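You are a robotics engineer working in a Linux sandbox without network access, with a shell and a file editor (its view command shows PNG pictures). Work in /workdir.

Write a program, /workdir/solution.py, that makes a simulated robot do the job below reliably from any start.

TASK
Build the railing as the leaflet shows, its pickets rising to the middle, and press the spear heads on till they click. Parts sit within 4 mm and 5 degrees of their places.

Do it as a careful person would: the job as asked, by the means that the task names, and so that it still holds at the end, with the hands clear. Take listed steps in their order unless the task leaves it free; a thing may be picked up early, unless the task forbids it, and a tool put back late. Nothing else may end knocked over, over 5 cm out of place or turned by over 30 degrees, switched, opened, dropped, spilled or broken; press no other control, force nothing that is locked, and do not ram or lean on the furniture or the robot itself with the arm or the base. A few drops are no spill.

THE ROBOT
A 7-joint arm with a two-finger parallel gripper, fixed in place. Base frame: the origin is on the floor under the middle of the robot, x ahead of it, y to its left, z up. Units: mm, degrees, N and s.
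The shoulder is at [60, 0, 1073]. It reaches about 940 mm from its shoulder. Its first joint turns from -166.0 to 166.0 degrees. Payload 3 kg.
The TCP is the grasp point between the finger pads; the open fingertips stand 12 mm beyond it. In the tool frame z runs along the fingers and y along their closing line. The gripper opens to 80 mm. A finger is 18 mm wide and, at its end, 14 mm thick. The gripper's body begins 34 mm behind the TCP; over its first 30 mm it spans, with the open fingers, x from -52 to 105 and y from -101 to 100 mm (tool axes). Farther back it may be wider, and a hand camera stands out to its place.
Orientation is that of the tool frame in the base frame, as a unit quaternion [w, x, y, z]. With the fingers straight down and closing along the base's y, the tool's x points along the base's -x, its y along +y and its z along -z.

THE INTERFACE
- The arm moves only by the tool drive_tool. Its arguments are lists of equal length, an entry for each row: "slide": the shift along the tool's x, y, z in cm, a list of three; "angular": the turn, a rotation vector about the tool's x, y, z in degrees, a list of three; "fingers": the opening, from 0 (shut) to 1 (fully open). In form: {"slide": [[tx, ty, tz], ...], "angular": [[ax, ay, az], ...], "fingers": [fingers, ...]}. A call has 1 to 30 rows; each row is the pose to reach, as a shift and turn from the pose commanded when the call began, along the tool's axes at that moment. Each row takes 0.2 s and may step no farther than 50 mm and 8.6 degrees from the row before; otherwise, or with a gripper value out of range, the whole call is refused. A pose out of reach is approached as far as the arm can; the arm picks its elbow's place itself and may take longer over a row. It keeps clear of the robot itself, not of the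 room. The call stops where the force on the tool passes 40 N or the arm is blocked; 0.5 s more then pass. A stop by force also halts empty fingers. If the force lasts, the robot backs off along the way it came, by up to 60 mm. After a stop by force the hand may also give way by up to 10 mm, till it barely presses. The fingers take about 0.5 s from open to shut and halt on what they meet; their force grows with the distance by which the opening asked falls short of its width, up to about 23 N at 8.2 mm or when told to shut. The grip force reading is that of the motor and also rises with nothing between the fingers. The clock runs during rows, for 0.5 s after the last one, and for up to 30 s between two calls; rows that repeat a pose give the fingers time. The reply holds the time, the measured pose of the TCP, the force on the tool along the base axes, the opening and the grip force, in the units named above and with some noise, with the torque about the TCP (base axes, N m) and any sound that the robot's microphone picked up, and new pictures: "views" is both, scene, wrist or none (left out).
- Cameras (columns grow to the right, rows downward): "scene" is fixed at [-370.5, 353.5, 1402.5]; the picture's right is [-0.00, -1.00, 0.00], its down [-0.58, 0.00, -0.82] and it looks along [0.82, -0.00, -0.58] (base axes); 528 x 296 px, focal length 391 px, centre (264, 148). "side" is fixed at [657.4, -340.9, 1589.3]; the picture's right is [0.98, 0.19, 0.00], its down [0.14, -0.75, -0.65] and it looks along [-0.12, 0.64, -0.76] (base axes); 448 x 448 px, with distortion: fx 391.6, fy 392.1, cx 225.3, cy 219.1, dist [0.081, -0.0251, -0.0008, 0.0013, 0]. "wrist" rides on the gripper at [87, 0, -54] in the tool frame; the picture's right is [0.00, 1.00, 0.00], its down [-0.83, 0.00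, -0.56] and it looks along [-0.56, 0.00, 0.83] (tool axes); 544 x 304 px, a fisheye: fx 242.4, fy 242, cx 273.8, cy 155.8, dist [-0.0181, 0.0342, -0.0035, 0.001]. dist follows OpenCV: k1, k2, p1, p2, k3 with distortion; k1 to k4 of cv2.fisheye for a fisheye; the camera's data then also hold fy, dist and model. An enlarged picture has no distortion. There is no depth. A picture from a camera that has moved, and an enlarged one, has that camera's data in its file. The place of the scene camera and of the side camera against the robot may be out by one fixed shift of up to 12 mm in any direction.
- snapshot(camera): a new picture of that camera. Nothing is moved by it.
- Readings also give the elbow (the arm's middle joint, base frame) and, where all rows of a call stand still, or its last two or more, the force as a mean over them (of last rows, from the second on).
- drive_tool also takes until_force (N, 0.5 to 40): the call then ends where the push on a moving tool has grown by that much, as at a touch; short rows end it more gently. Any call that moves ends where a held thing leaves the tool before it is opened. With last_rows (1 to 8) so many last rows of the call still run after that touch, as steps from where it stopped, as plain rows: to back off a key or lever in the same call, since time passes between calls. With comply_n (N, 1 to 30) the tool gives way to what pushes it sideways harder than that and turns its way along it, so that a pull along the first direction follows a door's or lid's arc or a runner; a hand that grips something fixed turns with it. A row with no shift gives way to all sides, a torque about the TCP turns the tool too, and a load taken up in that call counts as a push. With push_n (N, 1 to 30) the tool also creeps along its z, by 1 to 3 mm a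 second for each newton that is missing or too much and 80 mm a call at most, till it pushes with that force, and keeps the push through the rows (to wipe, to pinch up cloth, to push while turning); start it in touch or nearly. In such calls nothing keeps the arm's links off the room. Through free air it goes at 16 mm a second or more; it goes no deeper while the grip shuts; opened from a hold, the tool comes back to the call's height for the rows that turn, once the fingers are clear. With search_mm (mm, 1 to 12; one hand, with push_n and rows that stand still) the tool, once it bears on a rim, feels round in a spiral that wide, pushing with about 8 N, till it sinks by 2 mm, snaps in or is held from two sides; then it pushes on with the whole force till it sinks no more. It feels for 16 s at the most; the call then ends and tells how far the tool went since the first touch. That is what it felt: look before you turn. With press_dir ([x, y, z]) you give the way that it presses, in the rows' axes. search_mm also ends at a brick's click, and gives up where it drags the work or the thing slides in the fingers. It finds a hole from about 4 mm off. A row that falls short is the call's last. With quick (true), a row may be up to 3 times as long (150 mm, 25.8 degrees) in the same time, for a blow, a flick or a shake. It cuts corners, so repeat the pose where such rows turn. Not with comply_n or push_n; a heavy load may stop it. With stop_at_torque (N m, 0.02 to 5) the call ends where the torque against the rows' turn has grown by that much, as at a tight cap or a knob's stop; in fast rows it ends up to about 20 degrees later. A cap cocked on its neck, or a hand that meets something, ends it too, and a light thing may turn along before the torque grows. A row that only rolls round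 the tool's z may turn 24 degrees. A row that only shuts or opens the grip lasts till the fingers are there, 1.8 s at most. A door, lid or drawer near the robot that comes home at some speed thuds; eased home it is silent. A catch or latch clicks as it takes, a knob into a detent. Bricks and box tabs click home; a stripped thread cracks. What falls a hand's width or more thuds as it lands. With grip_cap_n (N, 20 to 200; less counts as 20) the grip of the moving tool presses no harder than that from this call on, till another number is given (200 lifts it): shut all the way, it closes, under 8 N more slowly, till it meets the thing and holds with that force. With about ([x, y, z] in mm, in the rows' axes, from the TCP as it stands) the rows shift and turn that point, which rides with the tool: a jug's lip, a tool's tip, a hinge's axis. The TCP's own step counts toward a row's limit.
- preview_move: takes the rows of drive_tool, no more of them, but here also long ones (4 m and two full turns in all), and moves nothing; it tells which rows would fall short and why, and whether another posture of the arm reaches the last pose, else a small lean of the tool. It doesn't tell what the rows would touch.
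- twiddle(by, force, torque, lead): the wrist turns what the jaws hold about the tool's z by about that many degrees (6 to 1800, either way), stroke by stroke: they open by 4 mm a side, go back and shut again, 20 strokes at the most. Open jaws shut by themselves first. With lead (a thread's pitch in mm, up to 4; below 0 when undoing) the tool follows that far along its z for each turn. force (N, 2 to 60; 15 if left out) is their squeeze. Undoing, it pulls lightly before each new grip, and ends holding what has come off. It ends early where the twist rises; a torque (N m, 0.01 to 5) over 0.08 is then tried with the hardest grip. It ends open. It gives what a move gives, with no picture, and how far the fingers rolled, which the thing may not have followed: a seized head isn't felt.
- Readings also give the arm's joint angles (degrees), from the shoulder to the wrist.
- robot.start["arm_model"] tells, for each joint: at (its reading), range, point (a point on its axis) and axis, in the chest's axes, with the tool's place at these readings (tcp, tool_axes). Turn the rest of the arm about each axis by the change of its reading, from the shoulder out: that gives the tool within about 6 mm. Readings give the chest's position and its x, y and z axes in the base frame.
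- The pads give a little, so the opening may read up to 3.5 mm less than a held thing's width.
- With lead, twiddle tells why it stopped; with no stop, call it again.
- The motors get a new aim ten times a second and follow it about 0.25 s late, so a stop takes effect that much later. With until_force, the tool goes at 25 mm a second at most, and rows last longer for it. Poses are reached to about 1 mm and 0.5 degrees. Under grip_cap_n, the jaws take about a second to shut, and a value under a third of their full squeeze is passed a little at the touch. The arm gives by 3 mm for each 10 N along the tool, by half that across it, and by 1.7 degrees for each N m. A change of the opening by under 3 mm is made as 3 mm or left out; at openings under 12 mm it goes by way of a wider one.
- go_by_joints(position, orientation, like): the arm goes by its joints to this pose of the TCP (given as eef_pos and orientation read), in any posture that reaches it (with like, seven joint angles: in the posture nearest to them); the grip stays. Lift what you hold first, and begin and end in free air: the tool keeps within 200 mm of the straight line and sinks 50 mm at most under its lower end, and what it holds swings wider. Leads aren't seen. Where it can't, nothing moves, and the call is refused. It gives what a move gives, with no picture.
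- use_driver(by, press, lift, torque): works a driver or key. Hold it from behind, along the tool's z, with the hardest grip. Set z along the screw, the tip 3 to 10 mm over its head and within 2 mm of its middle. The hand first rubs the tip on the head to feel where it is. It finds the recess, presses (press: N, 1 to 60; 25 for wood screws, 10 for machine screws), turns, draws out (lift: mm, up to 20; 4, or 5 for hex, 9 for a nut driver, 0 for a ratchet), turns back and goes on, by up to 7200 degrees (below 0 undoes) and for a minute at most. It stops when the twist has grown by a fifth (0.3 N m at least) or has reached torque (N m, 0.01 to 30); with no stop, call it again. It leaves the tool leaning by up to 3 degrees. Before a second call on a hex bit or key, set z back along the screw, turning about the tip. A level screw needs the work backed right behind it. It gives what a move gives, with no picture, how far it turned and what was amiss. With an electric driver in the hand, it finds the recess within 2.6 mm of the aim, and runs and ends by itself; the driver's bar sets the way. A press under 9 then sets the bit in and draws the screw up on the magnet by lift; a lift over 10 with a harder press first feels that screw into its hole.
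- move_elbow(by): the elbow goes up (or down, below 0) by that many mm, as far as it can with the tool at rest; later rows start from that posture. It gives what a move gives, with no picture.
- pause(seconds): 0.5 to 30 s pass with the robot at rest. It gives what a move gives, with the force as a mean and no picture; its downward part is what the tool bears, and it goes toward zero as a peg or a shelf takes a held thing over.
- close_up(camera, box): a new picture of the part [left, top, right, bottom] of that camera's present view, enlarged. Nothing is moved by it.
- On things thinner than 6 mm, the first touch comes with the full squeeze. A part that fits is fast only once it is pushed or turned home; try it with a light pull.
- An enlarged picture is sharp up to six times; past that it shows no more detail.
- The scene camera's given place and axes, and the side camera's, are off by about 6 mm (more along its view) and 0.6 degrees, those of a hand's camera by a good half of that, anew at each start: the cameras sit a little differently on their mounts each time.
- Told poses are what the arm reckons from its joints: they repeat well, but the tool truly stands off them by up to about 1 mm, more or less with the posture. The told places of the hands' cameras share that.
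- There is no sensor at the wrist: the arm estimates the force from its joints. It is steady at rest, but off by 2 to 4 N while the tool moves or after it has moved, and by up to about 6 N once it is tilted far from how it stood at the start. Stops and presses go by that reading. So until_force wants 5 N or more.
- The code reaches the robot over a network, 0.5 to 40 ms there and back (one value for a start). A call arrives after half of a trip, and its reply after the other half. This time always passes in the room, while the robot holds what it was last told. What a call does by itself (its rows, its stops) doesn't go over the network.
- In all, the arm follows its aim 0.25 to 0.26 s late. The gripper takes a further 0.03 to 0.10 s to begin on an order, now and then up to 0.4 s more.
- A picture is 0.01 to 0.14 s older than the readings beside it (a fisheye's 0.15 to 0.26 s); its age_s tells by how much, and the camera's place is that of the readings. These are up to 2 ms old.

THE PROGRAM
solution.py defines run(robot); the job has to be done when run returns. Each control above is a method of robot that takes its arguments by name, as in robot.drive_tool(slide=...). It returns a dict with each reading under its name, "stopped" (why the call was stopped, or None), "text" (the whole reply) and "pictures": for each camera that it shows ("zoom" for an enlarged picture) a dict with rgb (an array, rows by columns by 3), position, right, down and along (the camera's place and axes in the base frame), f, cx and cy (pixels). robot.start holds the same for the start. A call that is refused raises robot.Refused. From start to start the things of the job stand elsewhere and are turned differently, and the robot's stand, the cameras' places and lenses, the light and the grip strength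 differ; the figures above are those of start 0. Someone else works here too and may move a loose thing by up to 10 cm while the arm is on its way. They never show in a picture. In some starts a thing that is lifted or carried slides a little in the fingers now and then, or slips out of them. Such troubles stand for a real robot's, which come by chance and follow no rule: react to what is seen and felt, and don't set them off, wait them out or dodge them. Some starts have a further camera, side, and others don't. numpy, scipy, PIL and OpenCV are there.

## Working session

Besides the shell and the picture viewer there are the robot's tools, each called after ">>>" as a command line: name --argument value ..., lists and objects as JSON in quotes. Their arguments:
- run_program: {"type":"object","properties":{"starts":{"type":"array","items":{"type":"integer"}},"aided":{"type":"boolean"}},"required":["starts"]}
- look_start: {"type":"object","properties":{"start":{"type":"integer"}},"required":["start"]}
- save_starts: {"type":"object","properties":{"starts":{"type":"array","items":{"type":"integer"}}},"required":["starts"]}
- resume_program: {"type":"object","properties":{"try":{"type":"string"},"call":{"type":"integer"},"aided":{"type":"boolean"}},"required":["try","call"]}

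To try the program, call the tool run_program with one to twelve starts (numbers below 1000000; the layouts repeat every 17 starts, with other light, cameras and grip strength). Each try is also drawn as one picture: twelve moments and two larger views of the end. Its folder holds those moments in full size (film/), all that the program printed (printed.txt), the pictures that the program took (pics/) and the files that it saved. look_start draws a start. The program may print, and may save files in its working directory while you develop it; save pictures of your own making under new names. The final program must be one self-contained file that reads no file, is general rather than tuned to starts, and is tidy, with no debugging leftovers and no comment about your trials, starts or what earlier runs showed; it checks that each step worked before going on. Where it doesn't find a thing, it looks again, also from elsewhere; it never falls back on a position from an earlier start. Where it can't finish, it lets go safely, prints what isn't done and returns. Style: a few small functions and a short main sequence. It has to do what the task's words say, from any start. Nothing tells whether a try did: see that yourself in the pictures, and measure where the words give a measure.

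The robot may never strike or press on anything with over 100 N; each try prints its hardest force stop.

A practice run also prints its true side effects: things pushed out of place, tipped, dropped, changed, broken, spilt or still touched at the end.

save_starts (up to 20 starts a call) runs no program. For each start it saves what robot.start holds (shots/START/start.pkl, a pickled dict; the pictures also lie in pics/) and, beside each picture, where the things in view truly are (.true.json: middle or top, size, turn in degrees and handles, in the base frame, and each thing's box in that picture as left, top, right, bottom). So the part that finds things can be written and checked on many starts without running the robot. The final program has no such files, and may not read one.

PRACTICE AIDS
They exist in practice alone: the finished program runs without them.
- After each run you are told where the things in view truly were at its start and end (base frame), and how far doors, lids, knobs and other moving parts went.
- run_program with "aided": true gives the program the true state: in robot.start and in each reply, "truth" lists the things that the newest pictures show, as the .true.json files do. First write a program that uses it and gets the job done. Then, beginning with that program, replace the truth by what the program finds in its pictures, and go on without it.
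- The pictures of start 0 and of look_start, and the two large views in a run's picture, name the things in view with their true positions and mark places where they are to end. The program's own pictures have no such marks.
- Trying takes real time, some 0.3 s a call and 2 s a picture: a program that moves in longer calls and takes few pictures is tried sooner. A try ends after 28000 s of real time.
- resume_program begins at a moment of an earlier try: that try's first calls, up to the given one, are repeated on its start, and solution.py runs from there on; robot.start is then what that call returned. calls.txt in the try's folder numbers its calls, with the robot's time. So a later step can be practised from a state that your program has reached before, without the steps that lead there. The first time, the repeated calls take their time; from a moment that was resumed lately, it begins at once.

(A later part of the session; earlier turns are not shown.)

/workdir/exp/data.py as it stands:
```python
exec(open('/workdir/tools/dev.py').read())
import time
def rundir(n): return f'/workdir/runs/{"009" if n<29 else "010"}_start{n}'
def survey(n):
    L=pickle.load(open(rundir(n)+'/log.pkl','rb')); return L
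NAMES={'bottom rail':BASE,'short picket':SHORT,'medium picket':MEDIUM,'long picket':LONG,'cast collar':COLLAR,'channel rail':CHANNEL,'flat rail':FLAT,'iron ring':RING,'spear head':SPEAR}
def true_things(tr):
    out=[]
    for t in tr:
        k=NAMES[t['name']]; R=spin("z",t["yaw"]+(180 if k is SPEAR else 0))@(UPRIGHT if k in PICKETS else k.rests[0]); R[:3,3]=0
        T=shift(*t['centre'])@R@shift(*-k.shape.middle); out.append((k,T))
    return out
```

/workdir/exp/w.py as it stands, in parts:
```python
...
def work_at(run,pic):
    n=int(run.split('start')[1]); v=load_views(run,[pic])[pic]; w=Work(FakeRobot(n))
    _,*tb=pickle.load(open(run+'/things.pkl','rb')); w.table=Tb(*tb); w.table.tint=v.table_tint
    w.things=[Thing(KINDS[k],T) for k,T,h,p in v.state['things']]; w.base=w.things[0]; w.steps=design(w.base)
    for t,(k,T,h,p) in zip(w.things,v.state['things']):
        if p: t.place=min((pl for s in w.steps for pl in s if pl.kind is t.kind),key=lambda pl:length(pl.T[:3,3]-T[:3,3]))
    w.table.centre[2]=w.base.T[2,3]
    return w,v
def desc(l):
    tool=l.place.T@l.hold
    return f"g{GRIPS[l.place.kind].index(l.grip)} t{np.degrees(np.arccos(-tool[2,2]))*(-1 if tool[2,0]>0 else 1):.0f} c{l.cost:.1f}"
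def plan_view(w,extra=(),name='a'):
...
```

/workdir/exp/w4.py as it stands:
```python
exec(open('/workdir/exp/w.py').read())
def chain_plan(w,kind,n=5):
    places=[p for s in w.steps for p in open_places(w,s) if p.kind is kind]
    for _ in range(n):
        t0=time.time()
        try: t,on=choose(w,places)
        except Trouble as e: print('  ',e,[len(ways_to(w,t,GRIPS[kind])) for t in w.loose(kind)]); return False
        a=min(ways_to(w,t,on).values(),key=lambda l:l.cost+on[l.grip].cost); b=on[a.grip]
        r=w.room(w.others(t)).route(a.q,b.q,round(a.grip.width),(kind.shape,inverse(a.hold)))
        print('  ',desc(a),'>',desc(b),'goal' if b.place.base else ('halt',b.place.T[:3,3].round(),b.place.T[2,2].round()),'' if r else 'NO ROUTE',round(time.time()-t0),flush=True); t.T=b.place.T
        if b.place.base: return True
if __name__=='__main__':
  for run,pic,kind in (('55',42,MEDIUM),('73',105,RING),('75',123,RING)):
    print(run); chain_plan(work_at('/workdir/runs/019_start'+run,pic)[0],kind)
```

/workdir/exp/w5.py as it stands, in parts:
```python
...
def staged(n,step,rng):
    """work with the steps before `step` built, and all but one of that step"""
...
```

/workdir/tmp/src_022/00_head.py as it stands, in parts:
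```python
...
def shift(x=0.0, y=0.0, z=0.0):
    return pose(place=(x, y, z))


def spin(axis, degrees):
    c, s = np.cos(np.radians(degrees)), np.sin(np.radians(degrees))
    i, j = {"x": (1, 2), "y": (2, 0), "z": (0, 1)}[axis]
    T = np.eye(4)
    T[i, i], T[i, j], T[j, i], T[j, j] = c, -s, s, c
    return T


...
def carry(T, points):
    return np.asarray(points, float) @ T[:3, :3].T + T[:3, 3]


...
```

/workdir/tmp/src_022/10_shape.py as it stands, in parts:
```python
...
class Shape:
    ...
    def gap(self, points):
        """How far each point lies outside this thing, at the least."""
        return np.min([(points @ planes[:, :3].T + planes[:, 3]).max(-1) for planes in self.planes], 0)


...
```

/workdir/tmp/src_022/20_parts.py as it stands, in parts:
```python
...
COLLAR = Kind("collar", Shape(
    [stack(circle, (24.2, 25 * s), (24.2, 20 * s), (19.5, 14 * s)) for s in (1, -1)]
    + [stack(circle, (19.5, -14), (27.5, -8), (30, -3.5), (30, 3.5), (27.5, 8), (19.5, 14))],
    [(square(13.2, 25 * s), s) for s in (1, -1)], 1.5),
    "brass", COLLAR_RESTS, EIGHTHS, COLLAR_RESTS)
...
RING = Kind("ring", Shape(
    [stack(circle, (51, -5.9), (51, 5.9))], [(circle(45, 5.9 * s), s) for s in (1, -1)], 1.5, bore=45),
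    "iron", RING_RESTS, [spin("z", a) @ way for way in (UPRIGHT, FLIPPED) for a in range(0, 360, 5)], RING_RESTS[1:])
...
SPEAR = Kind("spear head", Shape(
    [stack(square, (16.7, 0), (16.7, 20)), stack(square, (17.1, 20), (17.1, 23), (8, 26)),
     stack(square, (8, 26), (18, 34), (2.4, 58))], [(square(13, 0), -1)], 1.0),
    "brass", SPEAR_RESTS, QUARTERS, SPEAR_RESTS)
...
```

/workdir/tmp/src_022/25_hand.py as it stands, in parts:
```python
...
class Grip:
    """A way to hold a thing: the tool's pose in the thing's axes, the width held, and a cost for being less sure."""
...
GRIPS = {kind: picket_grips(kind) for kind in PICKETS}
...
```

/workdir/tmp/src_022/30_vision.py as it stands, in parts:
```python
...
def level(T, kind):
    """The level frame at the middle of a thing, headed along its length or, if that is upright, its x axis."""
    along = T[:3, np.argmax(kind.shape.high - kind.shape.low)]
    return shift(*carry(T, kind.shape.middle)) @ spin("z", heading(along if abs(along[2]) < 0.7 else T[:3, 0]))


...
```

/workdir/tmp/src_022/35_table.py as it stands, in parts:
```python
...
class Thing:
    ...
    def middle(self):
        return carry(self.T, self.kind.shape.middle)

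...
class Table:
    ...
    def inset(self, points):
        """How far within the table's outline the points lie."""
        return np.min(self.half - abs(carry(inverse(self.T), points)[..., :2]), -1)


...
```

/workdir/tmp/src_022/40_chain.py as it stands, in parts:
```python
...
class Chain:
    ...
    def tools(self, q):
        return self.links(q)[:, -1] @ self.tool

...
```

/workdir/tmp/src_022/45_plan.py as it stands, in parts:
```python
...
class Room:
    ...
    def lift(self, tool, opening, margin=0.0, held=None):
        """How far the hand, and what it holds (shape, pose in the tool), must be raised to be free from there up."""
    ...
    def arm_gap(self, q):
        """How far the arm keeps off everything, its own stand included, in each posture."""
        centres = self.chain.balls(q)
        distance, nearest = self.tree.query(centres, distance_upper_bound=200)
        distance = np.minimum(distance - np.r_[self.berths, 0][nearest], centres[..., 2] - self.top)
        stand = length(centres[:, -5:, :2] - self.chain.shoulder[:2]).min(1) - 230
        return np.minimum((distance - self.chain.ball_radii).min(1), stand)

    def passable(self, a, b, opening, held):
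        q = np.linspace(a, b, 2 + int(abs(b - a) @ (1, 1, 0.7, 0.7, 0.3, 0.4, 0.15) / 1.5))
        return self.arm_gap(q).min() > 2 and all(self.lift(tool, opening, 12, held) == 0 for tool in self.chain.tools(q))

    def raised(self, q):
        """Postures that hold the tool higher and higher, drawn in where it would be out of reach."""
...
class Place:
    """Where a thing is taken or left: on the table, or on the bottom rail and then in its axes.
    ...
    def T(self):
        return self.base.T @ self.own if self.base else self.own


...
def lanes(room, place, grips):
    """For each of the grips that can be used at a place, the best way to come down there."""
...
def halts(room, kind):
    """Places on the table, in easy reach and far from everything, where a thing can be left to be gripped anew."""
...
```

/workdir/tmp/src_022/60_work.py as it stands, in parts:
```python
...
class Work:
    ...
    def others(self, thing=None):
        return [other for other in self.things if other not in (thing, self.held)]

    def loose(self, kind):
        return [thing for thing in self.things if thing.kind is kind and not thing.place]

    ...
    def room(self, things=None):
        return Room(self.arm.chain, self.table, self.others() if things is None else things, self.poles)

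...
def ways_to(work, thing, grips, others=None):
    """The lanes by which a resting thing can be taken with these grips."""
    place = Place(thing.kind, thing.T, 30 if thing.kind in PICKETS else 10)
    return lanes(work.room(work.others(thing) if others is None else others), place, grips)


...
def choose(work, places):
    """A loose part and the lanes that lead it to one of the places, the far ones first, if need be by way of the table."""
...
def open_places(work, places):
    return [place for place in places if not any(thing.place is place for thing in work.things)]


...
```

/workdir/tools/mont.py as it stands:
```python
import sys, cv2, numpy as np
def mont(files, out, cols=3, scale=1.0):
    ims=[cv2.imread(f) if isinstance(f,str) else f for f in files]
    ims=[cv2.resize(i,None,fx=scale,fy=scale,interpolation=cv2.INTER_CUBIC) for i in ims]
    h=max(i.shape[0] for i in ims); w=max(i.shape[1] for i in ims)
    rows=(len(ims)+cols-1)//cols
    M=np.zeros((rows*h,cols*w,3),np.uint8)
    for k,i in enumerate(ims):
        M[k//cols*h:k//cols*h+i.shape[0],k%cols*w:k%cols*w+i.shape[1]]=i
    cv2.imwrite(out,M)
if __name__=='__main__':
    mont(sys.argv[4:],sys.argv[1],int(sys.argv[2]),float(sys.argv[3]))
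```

```bash
cd /workdir && export OMP_NUM_THREADS=1 OPENBLAS_NUM_THREADS=1; for s in 62 73 99; do python tools/digest.py runs/022_start$s | cut -c1-170; done
```

```text
== runs/022_start62
10 call 32 things {} z 740.11 cpu 78.32
15 call 65 INJECT medium picket carry [490.98 620.77 917.81] from [382.77 604.16 745.33]
15 call 66 heard: thud medium picket grip 3 
15 call 66 TROUBLE a medium picket was dropped for a test
24   sits medium picket 0.04 [-0.58 -0.03  0.43  0.39 -0.37  0.1 ]
24   sits medium picket 0.06 [ 3.08 -0.13 -1.03  0.06 -1.38 -0.16]
24 call 95   found medium picket 0.83 False [499.43 722.26 745.06] 89.99 TRUE [-0.6  0.3  0.1] tilt 90
24 call 95 things {} z 740.04 cpu 165.33
27 call 104   found close medium picket [0.84 0.76 0.76 0.82 0.43 0.42 0.45 0.46] [499.57 723.63 745.46] 90.02 TRUE [-0.4  1.6  0.5] tilt 90
27 call 104   tips [np.float64(0.7346257527669271), np.float64(0.43435708578530846)]
35 transfer medium picket grip 26 4.33 8.06 tops 152.4 65 halt [547.83 402.44 745.04]
48 call 236 INJECT collar carry [302.93 686.16 866.25] from [188.4  626.96 765.42]
48 call 237 TROUBLE a collar was dropped for a test
57   sits collar 0.01 [-2.75 -0.59 -0.07 -0.93  2.74 -0.25]
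57   sits collar 0.0 [ 2.72 -0.    0.22 -0.69 -2.92  0.29]
57   sits collar 0.0 [-0.4  -1.88  1.56  0.31 -1.09 -0.09]
57 call 266   found collar 0.69 False [282.79 643.11 767.06] 40.85 TRUE [-0.2  0.1  1.1] tilt 137
57 call 266 things {} z 740.05 cpu 281.72
60 call 275   found close collar [0.67 0.67] [283.06 643.28 766.33] 43.03 TRUE [0.1 0.3 0.3] tilt 137
63 call 295 heard: thud collar grip 7 0.39 2.
66   held collar 0.64 [ 1.    0.68 -0.49  6.66 -0.31 18.32] TRUE [ 0.5  0.8 -0.1] tilt 0
67   held collar 0.62 [  0.06  -0.5   -0.05  -5.75  -0.26 -15.47] TRUE [0.2 1.4 0.4] tilt 0
68   held collar 0.62 [-0.24  0.32  0.07  4.18  0.26 11.24] TRUE [-0.1  0.6  0.3] tilt 0
69   held collar 0.71 [ -0.04  -0.27   0.05  -4.11   0.05 -11.28] TRUE [0.1 0.8 0.2] tilt 0
69 call 325 heard: thud collar grip 90 0.43 1
76   locate channel rail 0.44 [-0.51 -0.31 -0.07 -0.    0.02 -0.  ] TRUE [0.2 1.5 0.1] tilt 0
84 call 398   groove 0.3 ring -0.71 tilt 0.01 TRUE [0.8 1.3 2.2] tilt 90
86 call 414 REFUSED [ 26.6  54.6  -5.6  68.8 -24.6  50.3 -96.1] [49.42 52.28 -0.18 43.34 -0.39 79.38  6.08]
89 call 425   groove -0.1 ring 0.12 tilt -0.0 TRUE [-1.1  0.2  1.6] tilt 90
91 call 441 REFUSED [ 35.1  62.4  -4.6  55.8 -35.7  59.8 -84. ] [50.08 28.4  -0.08 84.96 -1.35 56.69  7.42]
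94 call 452   groove -0.8 ring 0.85 tilt -0.0 TRUE [-1.   0.5  1.7] tilt 90
96 call 468 REFUSED [ 38.4  71.1 -20.   48.1 -37.2  56.4 -81.4] [ 50.68  17.8    0.01 104.19  -1.74  48.08   8.57]
97   held ring 0.64 [ 2.39  0.08 -1.3  -0.04  0.    0.03] TRUE [ 2.   3.5 -1.2] tilt 92
99 call 479   groove -1.2 ring 1.76 tilt -0.01 TRUE [ 1.2  3.5 -0.2] tilt 92
106 transfer spear head grip 18 0.85 5.42 tops 65 65 halt [561.97 211.52 739.72]
113 transfer spear head grip 18 0.88 3.99 tops 65 65 halt [561.97 211.52 739.68]
117 call 588 heard: thud stopped: the held thing left the tool; the commanded pose  spear head grip 23 0.
117 call 588 TROUBLE a spear head slipped out of the fingers
126   sits spear head 0.01 [-0.06 -1.09 -0.51 -1.02  1.09  2.31]
126   sits spear head 0.01 [ 1.32  0.39 -2.39  0.62 -0.91  0.14]
126   sits spear head 0.05 [ 0.18  0.39 -2.03  0.56  0.47  0.62]
126   sits spear head 0.18 [-1.37  0.68  2.31  0.44  0.15  0.7 ] TRUE [-48.3 -42.8  23. ] tilt 1
126 call 616   found spear head 0.72 True [662.04 567.48 748.93] 89.0
126 call 616 things {} z 739.68 cpu 432.97
126 transfer spear head grip 18 0.91 4.01 tops 65 65 halt [632.69 211.52 739.68]
134 call 672 REFUSED [ 31.7  63.6   2.3  55.1  -3.2  61.8 -57.6] [28.45 59.9   8.24 56.18 36.08 78.29  5.08]
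141 call 714 TROUBLE no spear head is in sight and within reach
150 call 742 things {} z 739.78 cpu 479.16
150 call 742 TROUBLE no spear head is in sight and within reach
159 call 770 things {} z 739.78 cpu 498.93
159 call 770 TROUBLE no spear head is in sight and within reach
168 call 798 things {} z 739.78 cpu 518.5
168 call 798 TROUBLE no spear head is in sight and within reach
168 call 801 end 1448.8 526.06
== runs/022_start73
10 call 32 things {} z 738.33 cpu 76.74
10 transfer collar grip 42 1.66 0.93 tops 65 65 halt [138.92 634.9  763.33]
12   held collar 0.97 [-0.5  -0.32 -0.62 -4.2  -1.1   4.3 ] TRUE [-0.2 -1.4 -1.5] tilt 0
15 call 71 INJECT short picket carry [ 401.55  651.3  1088.1 ] from [350.53 665.48 743.6 ]
15 call 72 heard: thud short picket grip 0 0
15 call 72 TROUBLE a short picket was dropped for a test
24   sits short picket 0.03 [ 1.48 -0.26 -0.19 -0.47 -0.78 -0.32]
24   sits short picket 0.01 [-1.13  1.28  0.71  0.26  0.75 -0.59] TRUE [  19.8 -109.2  -23.9] tilt 0
24 call 101   found short picket 0.78 False [401.47 650.44 858.63] 0.31 TRUE [-0.5 -0.6 -1.4] tilt 0
24 call 101 things {} z 738.33 cpu 159.29
27 call 110   found close short picket [0.74 0.73 0.73 0.74 0.6  0.56 0.72 0.35] [401.73 649.97 859.19] 0.29 TRUE [-0.3 -1.  -0.8] tilt 0
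27 call 110   tips [np.float64(0.6205789184570313), np.float64(0.5864057907691369)]
54   held collar 0.72 [ 0.43  0.12  0.63 -0.04 -0.23  2.99] TRUE [-0.4 -0.2 -0.8] tilt 0
55 call 269 heard: thud collar grip 89 0.19 1
70 call 342   groove -0.2 ring -0.28 tilt 0.0 TRUE [ 0.8 -1.2  0.1] tilt 90
72 call 360 INJECT ring carry [ 561.87  464.93 1060.54] from [762.61 260.78 772.02]
72 call 361 heard: thud, thud ring grip 0 0.13 0.59
72 call 361 TROUBLE a ring was dropped for a test
81   sits ring 0.09 [ 0.96 -0.2  -2.19 -0.02 -3.29  0.02] TRUE [-59.7  30.2  -2.7] tilt 90
81   sits ring 0.07 [-1.48  0.52 -1.16  2.42  1.64  0.14]
81   sits ring 0.08 [-0.85  1.14 -1.63  1.8   2.53  0.05]
81 call 389   found ring 0.55 False [531.9  412.05 744.66] 0.26 TRUE [-1.1 -0.9 -1.3] tilt 0
81 call 389 things {} z 738.34 cpu 312.63
84 call 399   found close ring [0.72 0.72 0.52 0.16] [532.07 411.02 745.48] 0.94 TRUE [-0.9 -2.  -0.5] tilt 0
88 call 419   groove 0.1 ring -0.24 tilt -0.0 TRUE [-0.  -1.9  0.1] tilt 90
93 call 444   groove 0.2 ring -0.27 tilt -0.0 TRUE [ 0.4 -1.6  0.4] tilt 89
94 transfer ring grip 12 0.95 3.18 tops 90.01 65 halt [244.99 528.83 763.7 ]
95 call 461 TROUBLE there is no free way for the arm
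95 call 461 PUT BACK
104 call 494 things {} z 738.2 cpu 374.36
104 transfer ring grip 12 1.45 3.68 tops 89.35 65 halt [244.99 528.83 763.7 ]
105 call 505 TROUBLE there is no free way for the arm
105 call 505 PUT BACK
114 call 538 things {} z 738.2 cpu 432.82
114 transfer ring grip 12 1.95 4.18 tops 89.05 65 halt [244.99 528.83 763.7 ]
115 call 549 TROUBLE there is no free way for the arm
115 call 549 PUT BACK
124 call 582 things {} z 738.2 cpu 483.31
124 transfer ring grip 12 2.45 4.68 tops 89.09 65 halt [244.99 528.83 763.7 ]
125 call 593 TROUBLE there is no free way for the arm
125 call 593 PUT BACK
125 call 601 end 1141.3 522.67
== runs/022_start99
10 call 32 things {} z 739.84 cpu 68.45
10 transfer spear head grip 3 0.38 0.31 tops 65 65 halt [597.67  36.66 748.24]
30 call 155 INJECT short picket carry [206.94 607.11 906.16] from [101.98 638.09 744.94]
30 call 156 TROUBLE a short picket was dropped for a test
39   sits short picket 0.02 [ 2.   -1.88 -0.45 -0.57 -0.39  0.2 ]
39 call 185   found short picket 0.99 False [314.02 377.79 743.76] 90.0
39 call 185 things {} z 738.76 cpu 165.14
42 call 196   found close short picket [0.59 0.59 0.3  0.32 0.   0.   0.   0.   0.   0.   0.49 0.41 0.   0.   0.   0.   0.34 0.33] [313.01 379.02 747.99
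42 call 196   tips [np.float64(0.3039031982421875), np.float64(0.4343488090916684)]
42 call 196 TROUBLE no short picket is in sight and within reach
51 call 224 things {} z 738.76 cpu 221.43
51 call 224 TROUBLE no short picket is in sight and within reach
60 call 252 things {} z 738.76 cpu 269.8
60 call 252 TROUBLE no short picket is in sight and within reach
60 call 255 end 490.3 298.54
```

```bash
cd /workdir && export OMP_NUM_THREADS=1 OPENBLAS_NUM_THREADS=1; cat tools/dev.py; awk '/mv 452 /,/mv 464 /' runs/022_start73/log.txt | cut -c1-200; cat > exp/x1.py <<'E'
exec(open('/workdir/exp/w4.py').read().split("if __name__")[0])
w,v=work_at('/workdir/runs/022_start62',141)
for t in w.things: print(t.kind.name,t.middle.round(),t.T[2,2].round(2),bool(t.place))
print(w.arm.chain.shoulder)
plan_view(w)
chain_plan(w,SPEAR)
t=w.loose(SPEAR)[0]
print([desc(l) for l in ways_to(w,t,GRIPS[SPEAR]).values()])
pl=[p for s in w.steps for p in open_places(w,s)]
for p in pl: print(p.T[:3,3],[desc(l) for l in lanes(w.room(),p,GRIPS[SPEAR]).values()])
E
python exp/x1.py
```

```text
import glob,pickle,sys
sys.path.insert(0,'/workdir/tools')
from mont import mont
for _f in sorted(glob.glob('/workdir/src/*.py')): exec(compile(open(_f).read(),_f,'exec'))
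np.set_printoptions(precision=2,suppress=True,linewidth=200)
def draw(view,items,others=(),gam=.75,im=None):
    if im is None: im=(255*(view.rgb[...,::-1]/255.)**gam).astype('u1').copy()
    for k,(s,T) in enumerate(items):
        p,w=view.edges_of(s,T,others)
        for u in view.project(carry(inverse(view.eye)@T,p)):
            cv2.circle(im,(int(round(u[0]*16)),int(round(u[1]*16))),8,[(0,255,0),(255,255,0),(255,0,255)][k%3],-1,cv2.LINE_AA,4)
    return im
def load_views(run,idx=None):
    out=[];f=open(run+'/pics.pkl','rb')
    while True:
        try: p,op,lens,tint,clock=pickle.load(f)
        except EOFError: break
        if idx is None or len(out) in idx:
            p['rgb']=cv2.imdecode(p['rgb'],1); v=View(p,op,lens,tint); v.clock=clock; v.state=p.get('state')
        else: v=None
        out.append(v)
    return out
KINDS={k.name:k for k in [BASE,*STOCK]}
bottom rail [558. 583. 759.] 1.0 False
leaflet [984. 462. 872.] 1.0 False
picket stand [338. 676. 758.] 1.0 False
short picket [652. 671. 837.] 1.0 True
short picket [465. 496. 837.] 1.0 True
medium picket [605. 627. 847.] 1.0 True
long picket [558. 583. 857.] 1.0 True
channel rail [558. 583. 833.] 1.0 True
flat rail [558. 583. 886.] 1.0 True
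ring [488. 517. 858.] -0.0 True
ring [535. 561. 858.] -0.0 True
ring [628. 649. 858.] -0.0 True
ring [582. 605. 858.] -0.0 True
ring stand [806. 298. 747.] 1.0 False
trestle [448. 357. 747.] 1.0 False
collar [558. 583. 803.] 1.0 True
collar [652. 671. 803.] 1.0 True
spear head [605. 627. 952.] 1.0 True
spear head [558. 583. 972.] 1.0 True
spear head [512. 539. 952.] 1.0 True
spear head [652. 671. 932.] 1.0 True
medium picket [512. 539. 847.] 1.0 True
collar [465. 496. 803.] 1.0 True
spear head [662. 567. 749.] 0.02 False
[  60.1   -0.1 1073. ]
   no spear head is in sight and within reach [0]
[]
[465.09 495.57 902.73] ['g18 t-60 c0.9', 'g17 t60 c0.9', 'g15 t45 c0.9', 'g5 t60 c0.6', 'g13 t100 c0.2', 'g9 t80 c0.5', 'g3 t50 c0.7', 'g1 t45 c0.7', 'g7 t70 c0.6', 'g29 t-35 c1.1', 'g28 t-30 c1.1', 'g27 t-25 c1.1', 'g11 t90 c0.1', 'g8 t-100 c0.2', 'g25 t30 c0.6', 'g26 t-30 c0.6', 'g24 t-20 c0.5', 'g12 t-80 c0.5', 'g23 t20 c0.5', 'g22 t-10 c0.5', 'g21 t10 c0.5', 'g20 t0 c0.4', 'g10 t-90 c0.1']
```

```bash
cd /workdir && export OMP_NUM_THREADS=1 OPENBLAS_NUM_THREADS=1; cat exp/w5.py; cp tmp/a.png tmp/b.png; cat > exp/x2.py <<'E'
exec(open('/workdir/exp/w4.py').read().split("if __name__")[0])
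w,v=work_at('/workdir/runs/022_start75',69)
for t in w.things: print(t.kind.name,t.middle.round(),t.T[2,2].round(2),bool(t.place))
plan_view(w,name='c')
chain_plan(w,COLLAR)
t=w.loose(COLLAR)[0]
print([desc(l) for l in ways_to(w,t,GRIPS[COLLAR]).values()])
pl=[p for p in open_places(w,w.steps[1])]
for p in pl: print(p.T[:3,3],[desc(l) for l in lanes(w.room(),p,GRIPS[COLLAR]).values()])
w,v=work_at('/workdir/runs/022_start73',94)
plan_view(w,name='d')
chain_plan(w,RING)
ims=[cv2.resize(cv2.imread(f'/workdir/tmp/{n}.png'),(600,600),interpolation=cv2.INTER_AREA) for n in 'bcd']
cv2.imwrite('/workdir/tmp/a.png',np.hstack(ims))
E
rm -f tmp/a.png; python exp/x2.py
```

```text
exec(open('/workdir/exp/w4.py').read().split("if __name__")[0])
exec(open('/workdir/exp/p1.py').read().split("def desc")[0].split('\n',1)[1].replace('def log(*a): pass',''))
def staged(n,step,rng):
    """work with the steps before `step` built, and all but one of that step"""
    chain,tb,things,poles=scene(n); w=Work(FakeRobot(n)); w.table,w.things,w.base=tb,things,things[0]; w.steps=design(w.base)
    k=rng.integers(len(w.steps[step]))
    for p in [p for s in w.steps[:step] for p in s]+sorted(w.steps[step],key=lambda p:-length(p.T[:2,3]-chain.shoulder[:2]))[:k]:
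        t=w.loose(p.kind)[0]; t.T,t.place=p.T,p
    left=open_places(w,w.steps[step]); kind=left[rng.integers(len(left))].kind
    if step in (3,5):
        for p in left[1:]: t=w.loose(p.kind)[0]; t.T,t.place=p.T,p
    return w,w.loose(kind)[0]
rng=np.random.default_rng(int(sys.argv[2])); step=int(sys.argv[1]); good=0
for trial in range(int(sys.argv[3])):
    n=rng.integers(17); w,t=staged(n,step,rng); kind=t.kind; rest=kind.rests[-(kind is not SPEAR)]; o=t.middle
    for _ in range(999):
        c=o+(w.base.middle-o)*rng.uniform(0,.6)+rng.normal(size=3)*60; c[2]=w.table.centre[2]
        T=shift(*c)@spin('z',rng.uniform(0,360))@shift(*-carry(rest,kind.shape.middle)[:2])@rest; sk=carry(T,kind.shape.skin)
        if w.table.inset(sk).min()>0 and all(s.gap(carry(inverse(U),sk)).min()>0 for s,U in w.others(t)): break
    t.T=T
    # only this one is to be fetched
    keep=w.loose; w.loose=lambda k:[t] if k is kind else []
    if step in(0,1):
        for u in keep(kind):
            if u is not t: w.things.remove(u)
    print(n,kind.name,c.round()); ok=chain_plan(w,kind); good+=bool(ok)
    if not ok: plan_view(w,[tuple(t)],f"fail{step}_{sys.argv[2]}_{trial}")
print('good',good)
bottom rail [519. 454. 759.] 1.0 False
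leaflet [853. 411. 871.] 1.0 False
picket stand [287. 708. 757.] 1.0 False
short picket [424. 540. 837.] 1.0 True
short picket [613. 367. 837.] 1.0 True
medium picket [566. 411. 847.] 1.0 True
long picket [519. 454. 857.] 1.0 True
medium picket [472. 497. 847.] 1.0 True
channel rail [320. 319. 759.] 1.0 False
flat rail [284. 277. 756.] 1.0 False
ring [762. 242. 773.] -0.0 False
ring [700. 299. 773.] 0.0 False
ring [724. 201. 773.] 0.0 False
ring [662. 258. 773.] 0.0 False
ring stand [712. 250. 747.] 1.0 False
trestle [302. 298. 747.] 1.0 False
collar [613. 367. 803.] 1.0 True
collar [424. 540. 803.] 1.0 True
spear head [428. 134. 749.] 0.02 False
spear head [498. 277. 749.] 0.02 False
spear head [406. 390. 749.] 0.02 False
spear head [545. 137. 749.] 0.02 False
spear head [527. 220. 749.] 0.02 False
collar [232. 609. 755.] 0.0 False
   no collar is in sight and within reach [1]
['g33 t6 c2.2']
[518.73 453.81 802.74] ['g79 t90 c4.2', 'g45 t-90 c4.2', 'g61 t-75 c4.0', 'g46 t70 c4.0', 'g12 t70 c4.6', 'g44 t-75 c4.3', 'g97 t70 c2.9', 'g64 t50 c3.8', 'g60 t-60 c3.9', 'g78 t-75 c4.0', 'g29 t70 c4.3', 'g13 t50 c3.7', 'g80 t70 c4.3', 'g77 t-60 c4.1', 'g63 t70 c4.0', 'g43 t-60 c3.7', 'g94 t-60 c4.2', 'g26 t-60 c3.4', 'g47 t50 c3.7', 'g81 t50 c3.7', 'g98 t50 c3.4', 'g30 t50 c3.6', 'g62 t-90 c4.2', 'g37 t-53 c2.6', 'g71 t-53 c2.7', 'g76 t-45 c2.6', 'g70 t-45 c2.5', 'g36 t-45 c2.6', 'g51 t-20 c2.3', 'g3 t-53 c2.2', 'g20 t-53 c2.4', 'g88 t-53 c2.4', 'g87 t-45 c2.7', 'g59 t-45 c2.7', 'g42 t-45 c2.7', 'g56 t20 c2.0', 'g54 t-53 c2.7', 'g19 t-45 c2.7', 'g8 t-45 c2.4', 'g93 t-45 c2.4', 'g25 t-45 c2.5', 'g34 t-20 c2.3', 'g2 t-45 c2.2', 'g96 t90 c2.8', 'g57 t-20 c2.0', 'g35 t-35 c2.4', 'g69 t-35 c2.4', 'g73 t20 c2.0', 'g53 t-45 c2.5', 'g18 t-35 c2.5', 'g17 t-20 c2.3', 'g1 t-35 c2.4', 'g38 t-0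 c1.9', 'g39 t20 c2.0', 'g86 t-35 c2.4', 'g40 t-20 c2.0', 'g95 t-75 c2.5', 'g68 t-20 c2.3', 'g90 t20 c2.0', 'g52 t-35 c2.3', 'g41 t-35 c2.1', 'g72 t-0 c1.9', 'g0 t-20 c2.3', 'g75 t-35 c2.1', 'g23 t-20 c2.0', 'g85 t-20 c2.3', 'g24 t-35 c2.2', 'g7 t-35 c2.1', 'g22 t20 c2.0', 'g92 t-35 c2.1', 'g5 t20 c2.0', 'g21 t-0 c1.9', 'g27 t-75 c2.1', 'g74 t-20 c2.0', 'g58 t-35 c2.0', 'g6 t-20 c2.0', 'g89 t-0 c1.9', 'g91 t-20 c2.0', 'g4 t-0 c1.9', 'g55 t-0 c1.9']
   g12 t31 c1.0 > g12 t-59 c3.2 ('halt', array([245., 529., 764.]), np.float64(0.0)) NO ROUTE 24
   g0 t0 c0.1 > g0 t-10 c0.3 goal  1
```

View /workdir/tmp/a.png

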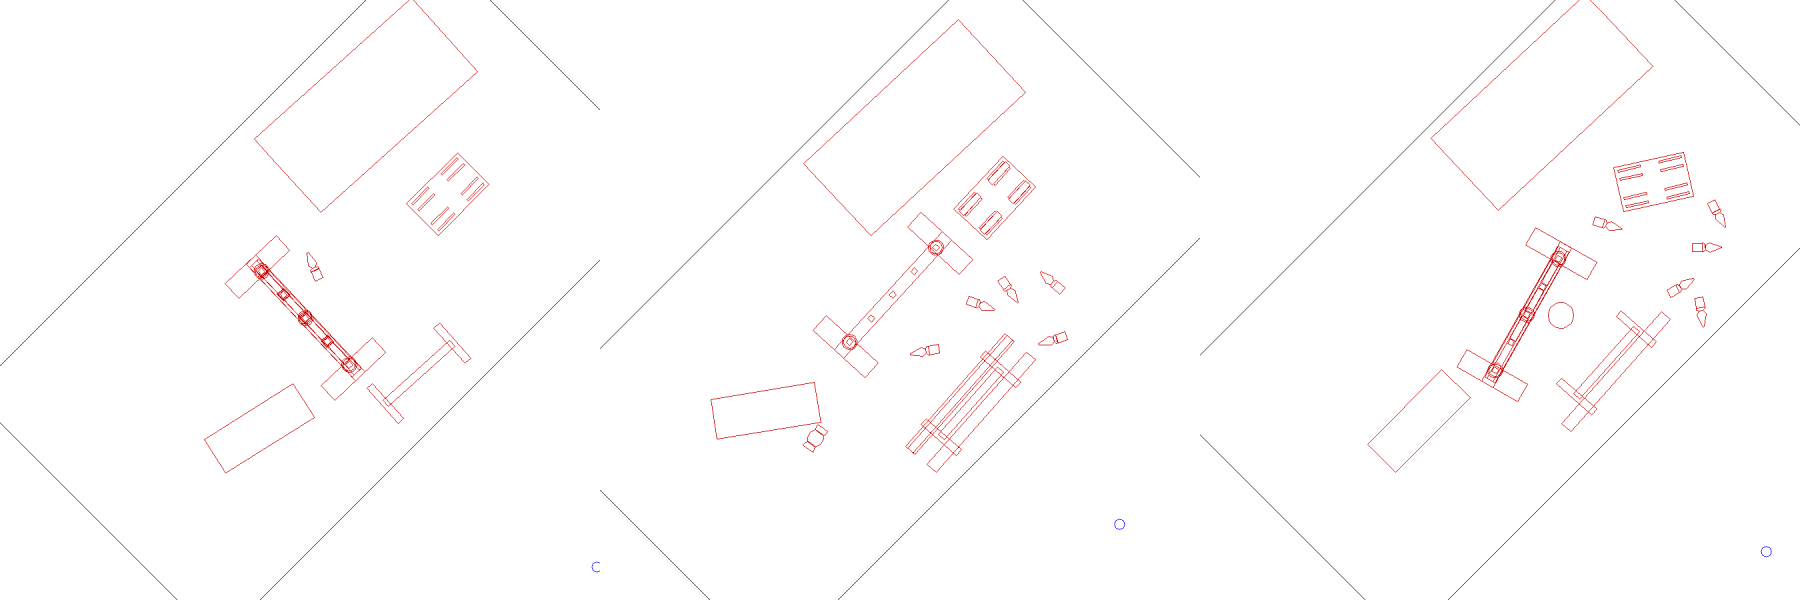

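```bash
cd /workdir && export OMP_NUM_THREADS=1 OPENBLAS_NUM_THREADS=1; cat > exp/x3.py <<'E'
exec(open('/workdir/exp/w4.py').read().split("if __name__")[0])
w,v=work_at('/workdir/runs/022_start75',69)
room=w.room()
for h in halts(room,COLLAR):
    ls=lanes(room,h,GRIPS[COLLAR]); print(h.T[:3,3].round(),h.T[:3,2].round(1),len(ls),GRIPS[COLLAR][33] in ls,[desc(l) for g,l in ls.items() if g.width==50])
w,v=work_at('/workdir/runs/022_start73',94)
t,on=choose(w,open_places(w,w.steps[3]))
a=min(ways_to(w,t,on).values(),key=lambda l:l.cost+on[l.grip].cost); b=on[a.grip]
room=w.room(w.others(t)); held=(RING.shape,inverse(a.hold))
print(a.q,b.q)
A,B=room.raised(a.q),room.raised(b.q)
for c in (A,B):
    for q in c: print(q.round(),room.chain.tools(q[None])[0,:3,3].round(),room.arm_gap(q[None]),room.passable(c[0]+(q-c[0])/4,q,51,held))
for qa in A:
    print([(round(room.arm_gap(np.linspace(qa,qb,30)).min()),round(max(room.lift(T,51,12,held) for T in room.chain.tools(np.linspace(qa,qb,30))))) for qb in B])
E
python exp/x3.py
```

```text
[623.  20. 765.] [0. 0. 1.] 60 False []
[ 93. 551. 765.] [0. 0. 1.] 60 False []
[641.  38. 755.] [0.7 0.7 0. ] 22 False ['g49 t-50 c1.5', 'g16 t-40 c1.5', 'g65 t-45 c1.3', 'g32 t-35 c1.4', 'g48 t-30 c1.3', 'g50 t20 c1.5', 'g101 t-25 c1.5', 'g66 t25 c1.4', 'g84 t-10 c1.5', 'g67 t5 c1.5', 'g15 t-20 c1.4', 'g83 t10 c1.4', 'g100 t-5 c1.4', 'g99 t15 c1.3', 'g31 t-15 c1.3', 'g82 t30 c1.3', 'g14 t0 c1.3']
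[ 93. 551. 755.] [0.7 0.7 0. ] 22 False ['g82 t30 c1.3', 'g66 t25 c1.4', 'g50 t20 c1.5', 'g16 t-40 c1.5', 'g32 t-35 c1.4', 'g99 t15 c1.3', 'g83 t10 c1.4', 'g67 t5 c1.5', 'g84 t-10 c1.5', 'g100 t-5 c1.4', 'g14 t0 c1.3', 'g31 t-15 c1.3', 'g101 t-25 c1.5', 'g49 t-50 c1.4', 'g15 t-20 c1.4', 'g65 t-45 c1.3', 'g48 t-30 c1.3']
[ 93. 551. 755.] [-0.7  0.7  0. ] 22 False ['g49 t-50 c1.5', 'g65 t-45 c1.4', 'g16 t-40 c1.5', 'g101 t-25 c1.5', 'g32 t-35 c1.4', 'g66 t25 c1.4', 'g48 t-30 c1.3', 'g82 t30 c1.3', 'g50 t20 c1.5', 'g84 t-10 c1.5', 'g67 t5 c1.5', 'g15 t-20 c1.4', 'g83 t10 c1.4', 'g100 t-5 c1.4', 'g99 t15 c1.3', 'g31 t-15 c1.3', 'g14 t0 c1.3']
[641.   3. 755.] [-0.7  0.7  0. ] 22 False ['g82 t30 c1.3', 'g50 t20 c1.5', 'g66 t25 c1.4', 'g32 t-35 c1.4', 'g16 t-40 c1.5', 'g49 t-50 c1.5', 'g67 t5 c1.5', 'g83 t10 c1.4', 'g99 t15 c1.3', 'g65 t-45 c1.3', 'g84 t-10 c1.5', 'g101 t-25 c1.5', 'g100 t-5 c1.4', 'g15 t-20 c1.4', 'g14 t0 c1.3', 'g48 t-30 c1.3', 'g31 t-15 c1.3']
[  50.72   29.06   -7.06  118.68   79.03   16.68 -101.2 ] [ 87.48  46.53  -2.49  91.67 -39.27  88.53 -31.39]
[  51.   29.   -7.  119.   79.   17. -101.] [532. 411. 846.] [82.05] True
[ 54.  21. -11. 122.  67.  19. -89.] [532. 411. 906.] [101.85] True
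[ 57.  13. -15. 124.  52.  23. -75.] [532. 411. 976.] [142.75] True
[ 57.   5. -18. 123.  37.  29. -61.] [ 532.  411. 1056.] [231.32] False
[ 56.  -1. -17. 118.  26.  39. -50.] [ 532.  411. 1146.] [226.66] False
[ 52.  -4. -14. 106.  20.  52. -44.] [ 532.  411. 1246.] [225.31] False
[ 87.  47.  -2.  92. -39.  89. -31.] [238. 536. 829.] [107.28] True
[ 88.  40.  -3.  94. -39.  92. -34.] [238. 536. 889.] [161.26] True
[ 88.  34.  -3.  94. -40.  97. -38.] [238. 536. 959.] [242.61] True
[ 89.  28.  -3.  91. -40. 104. -43.] [ 238.  536. 1039.] [322.61] True
[ 90.  24.  -3.  85. -42. 112. -50.] [ 238.  536. 1129.] [363.92] True
[ 91.  23.  -4.  72. -46. 122. -59.] [ 238.  536. 1229.] [361.91] True
[(-29, 149), (-30, 142), (-15, 137), (-10, 134), (-6, 128), (2, 131)]
[(-5, 99), (11, 87), (21, 81), (33, 75), (43, 70), (53, 68)]
[(33, 60), (56, 32), (75, 18), (89, 10), (103, 4), (116, 1)]
[(70, 19), (95, 0), (126, 0), (152, 0), (231, 0), (231, 0)]
[(102, 0), (128, 0), (163, 0), (227, 0), (227, 0), (227, 0)]
[(107, 0), (152, 0), (225, 0), (225, 0), (225, 0), (225, 0)]
```

```bash
cd /workdir && export OMP_NUM_THREADS=1 OPENBLAS_NUM_THREADS=1; sed -n 1,25p exp/p1.py; cat > exp/g1.py <<'E'
exec(open('/workdir/exp/w5.py').read().split("rng=np.random.default_rng(int")[0])
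def fallen(step,rng):
    n=rng.integers(17); w,t=staged(n,step,rng); kind=t.kind; rest=kind.rests[-(kind is not SPEAR)]; o=t.middle
    goal=next(p for p in open_places(w,w.steps[step]) if p.kind is kind).T[:3,3]
    for _ in range(999):
        c=o+(goal-o)*np.clip(rng.uniform(-.4,1),0,1)+rng.normal(size=3)*50; c[2]=w.table.centre[2]
        T=shift(*c)@spin('z',rng.uniform(0,360))@shift(*-carry(rest,kind.shape.middle)[:2])@rest
        if kind is COLLAR: T=T@spin('z',rng.uniform(0,90))
        sk=carry(T,kind.shape.skin)
        if w.table.inset(sk).min()>0 and all(s.gap(carry(inverse(U),sk)).min()>0 for s,U in w.others(t)): break
    t.T=T
    return n,w,t
def skewed(w,t,a):
    F=level(t.T,t.kind); T=F@spin('z',a)@inverse(F)@t.T
    gs=[]
    for g in GRIPS[t.kind]:
        if g.width>31 : continue
        h=Grip(g.hold,g.width,g.cost); h.opening=round(g.width/np.cos(np.radians(a))+18*np.tan(np.radians(abs(a)))+11); gs.append(h)
    return lanes(w.room(w.others(t)),Place(t.kind,T,10),[g for g in gs if g.opening<=80])
if __name__=='__main__':
  for step in eval(sys.argv[1]):
    rng=np.random.default_rng(step); res=[]; t0=time.time()
    for trial in range(int(sys.argv[2])):
        n,w,t=fallen(step,rng)
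        r=0 if ways_to(w,t,GRIPS[t.kind]) else next((abs(a) for a in (15,-15,30,-30,45,-45,58,-58) if skewed(w,t,a)),99)
        res.append(r)
        if r==99: plan_view(w,[tuple(t)],f"fail{step}_{trial}")
    print(step,{k:res.count(k) for k in sorted(set(res))},round(time.time()-t0),flush=True)
E
rm -f tmp/fail*; (python exp/g1.py "[0,1,2]" 60 > tmp/g1a.txt 2>&1 &  python exp/g1.py "[5,3,4]" 60 > tmp/g1b.txt 2>&1; wait); cat tmp/g1a.txt tmp/g1b.txt
```

```text
exec(open('/workdir/exp/data.py').read())
def log(*a): pass
class Tb(Table):
    def __init__(s,T,half,centre): s.T,s.half,s.centre=T,half,centre
def scene(n):
    inv,*tb=pickle.load(open(f'/workdir/tmp/inv{n}.pkl','rb')); st=pickle.load(open(f'/workdir/shots/{n}/start.pkl','rb'))
    things=[Thing(KINDS[k],T) for k,T in inv]
    for t in things:
        if t.kind is LEAFLET and t.T[:2,1]@t.T[:2,3]<0: t.T=level(t.T,LEAFLET)@spin('z',180)@inverse(level(t.T,LEAFLET))@t.T
    return Chain(st),Tb(*tb),things,[p['position'] for k,p in st['pictures'].items() if k!='wrist']
def desc(l,room):
    tool=l.place.T@l.hold; low=room.lift(tool,l.grip.opening)
    return f"t{np.degrees(np.arccos(-tool[2,2]))*(-1 if tool[2,0]>0 else 1):.0f} c{l.cost:.1f} lo{low:.0f}"
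def simulate(chain,tb,things,poles,say=print):
    base=things[0]; steps=design(base); ok=True
    R=lambda *w: Room(chain,tb,[t for t in things if t not in w],poles)
    at=lambda t: Place(t.kind,t.T,30*(t.kind in PICKETS))
    q=chain.at; ghosts=[]
    for step in steps:
        ghosts+=[(p.kind.shape,p.T) for p in step]; kind=step[0].kind
        for t in [t for t in things if t.kind is kind and kind not in PICKETS]:
            fut=Room(chain,tb,[o for o in things if o is not t and o.kind not in PICKETS]+ghosts,poles)
            if not lanes(fut,at(t),GRIPS[kind]):
                picks=lanes(R(t),at(t),GRIPS[kind]); fut=Room(chain,tb,[o for o in things]+ghosts,poles)
                plans=[(picks[g].cost+l.cost,picks[g],l) for h in halts(fut,kind) for g,l in lanes(fut,h,list(picks)).items()]
0 {0: 37, 15: 8, 30: 5, 45: 2, 58: 1, 99: 7} 31
1 {0: 45, 15: 2, 30: 2, 45: 1, 99: 10} 97
2 {0: 20, 15: 13, 30: 9, 45: 10, 99: 8} 30
5 {0: 51, 15: 2, 30: 2, 99: 5} 31
3 {0: 51, 99: 9} 302
4 {0: 6, 30: 1, 45: 3, 99: 50} 49
```

```bash
cd /workdir && export OMP_NUM_THREADS=1 OPENBLAS_NUM_THREADS=1; cat > exp/m1.py <<'E'
import cv2,glob,numpy as np,sys
fs=[f for p in sys.argv[1].split(',') for f in sorted(glob.glob(f'/workdir/tmp/fail{p}_*.png'))[:int(sys.argv[2])]]
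ims=[]
for f in fs:
    im=cv2.imread(f); g=np.argwhere((im[...,1]==160)); c=g.mean(0).astype(int).clip(200,700)
    im=cv2.erode(im,np.ones((2,2)))[c[0]-200:c[0]+200,c[1]-200:c[1]+200]; im=cv2.resize(im,(250,250),interpolation=cv2.INTER_AREA); cv2.putText(im,f.split('fail')[1][:-4],(3,15),0,.5,(255,0,0),1); ims.append(cv2.copyMakeBorder(im,1,1,1,1,0))
while len(ims)%7: ims.append(ims[0]*0)
cv2.imwrite('/workdir/tmp/a.png',np.vstack([np.hstack(ims[i:i+7]) for i in range(0,len(ims),7)]))
E
rm -f tmp/a.png; python exp/m1.py 0,1,5,3,4 7
```

```text
(no output)
```

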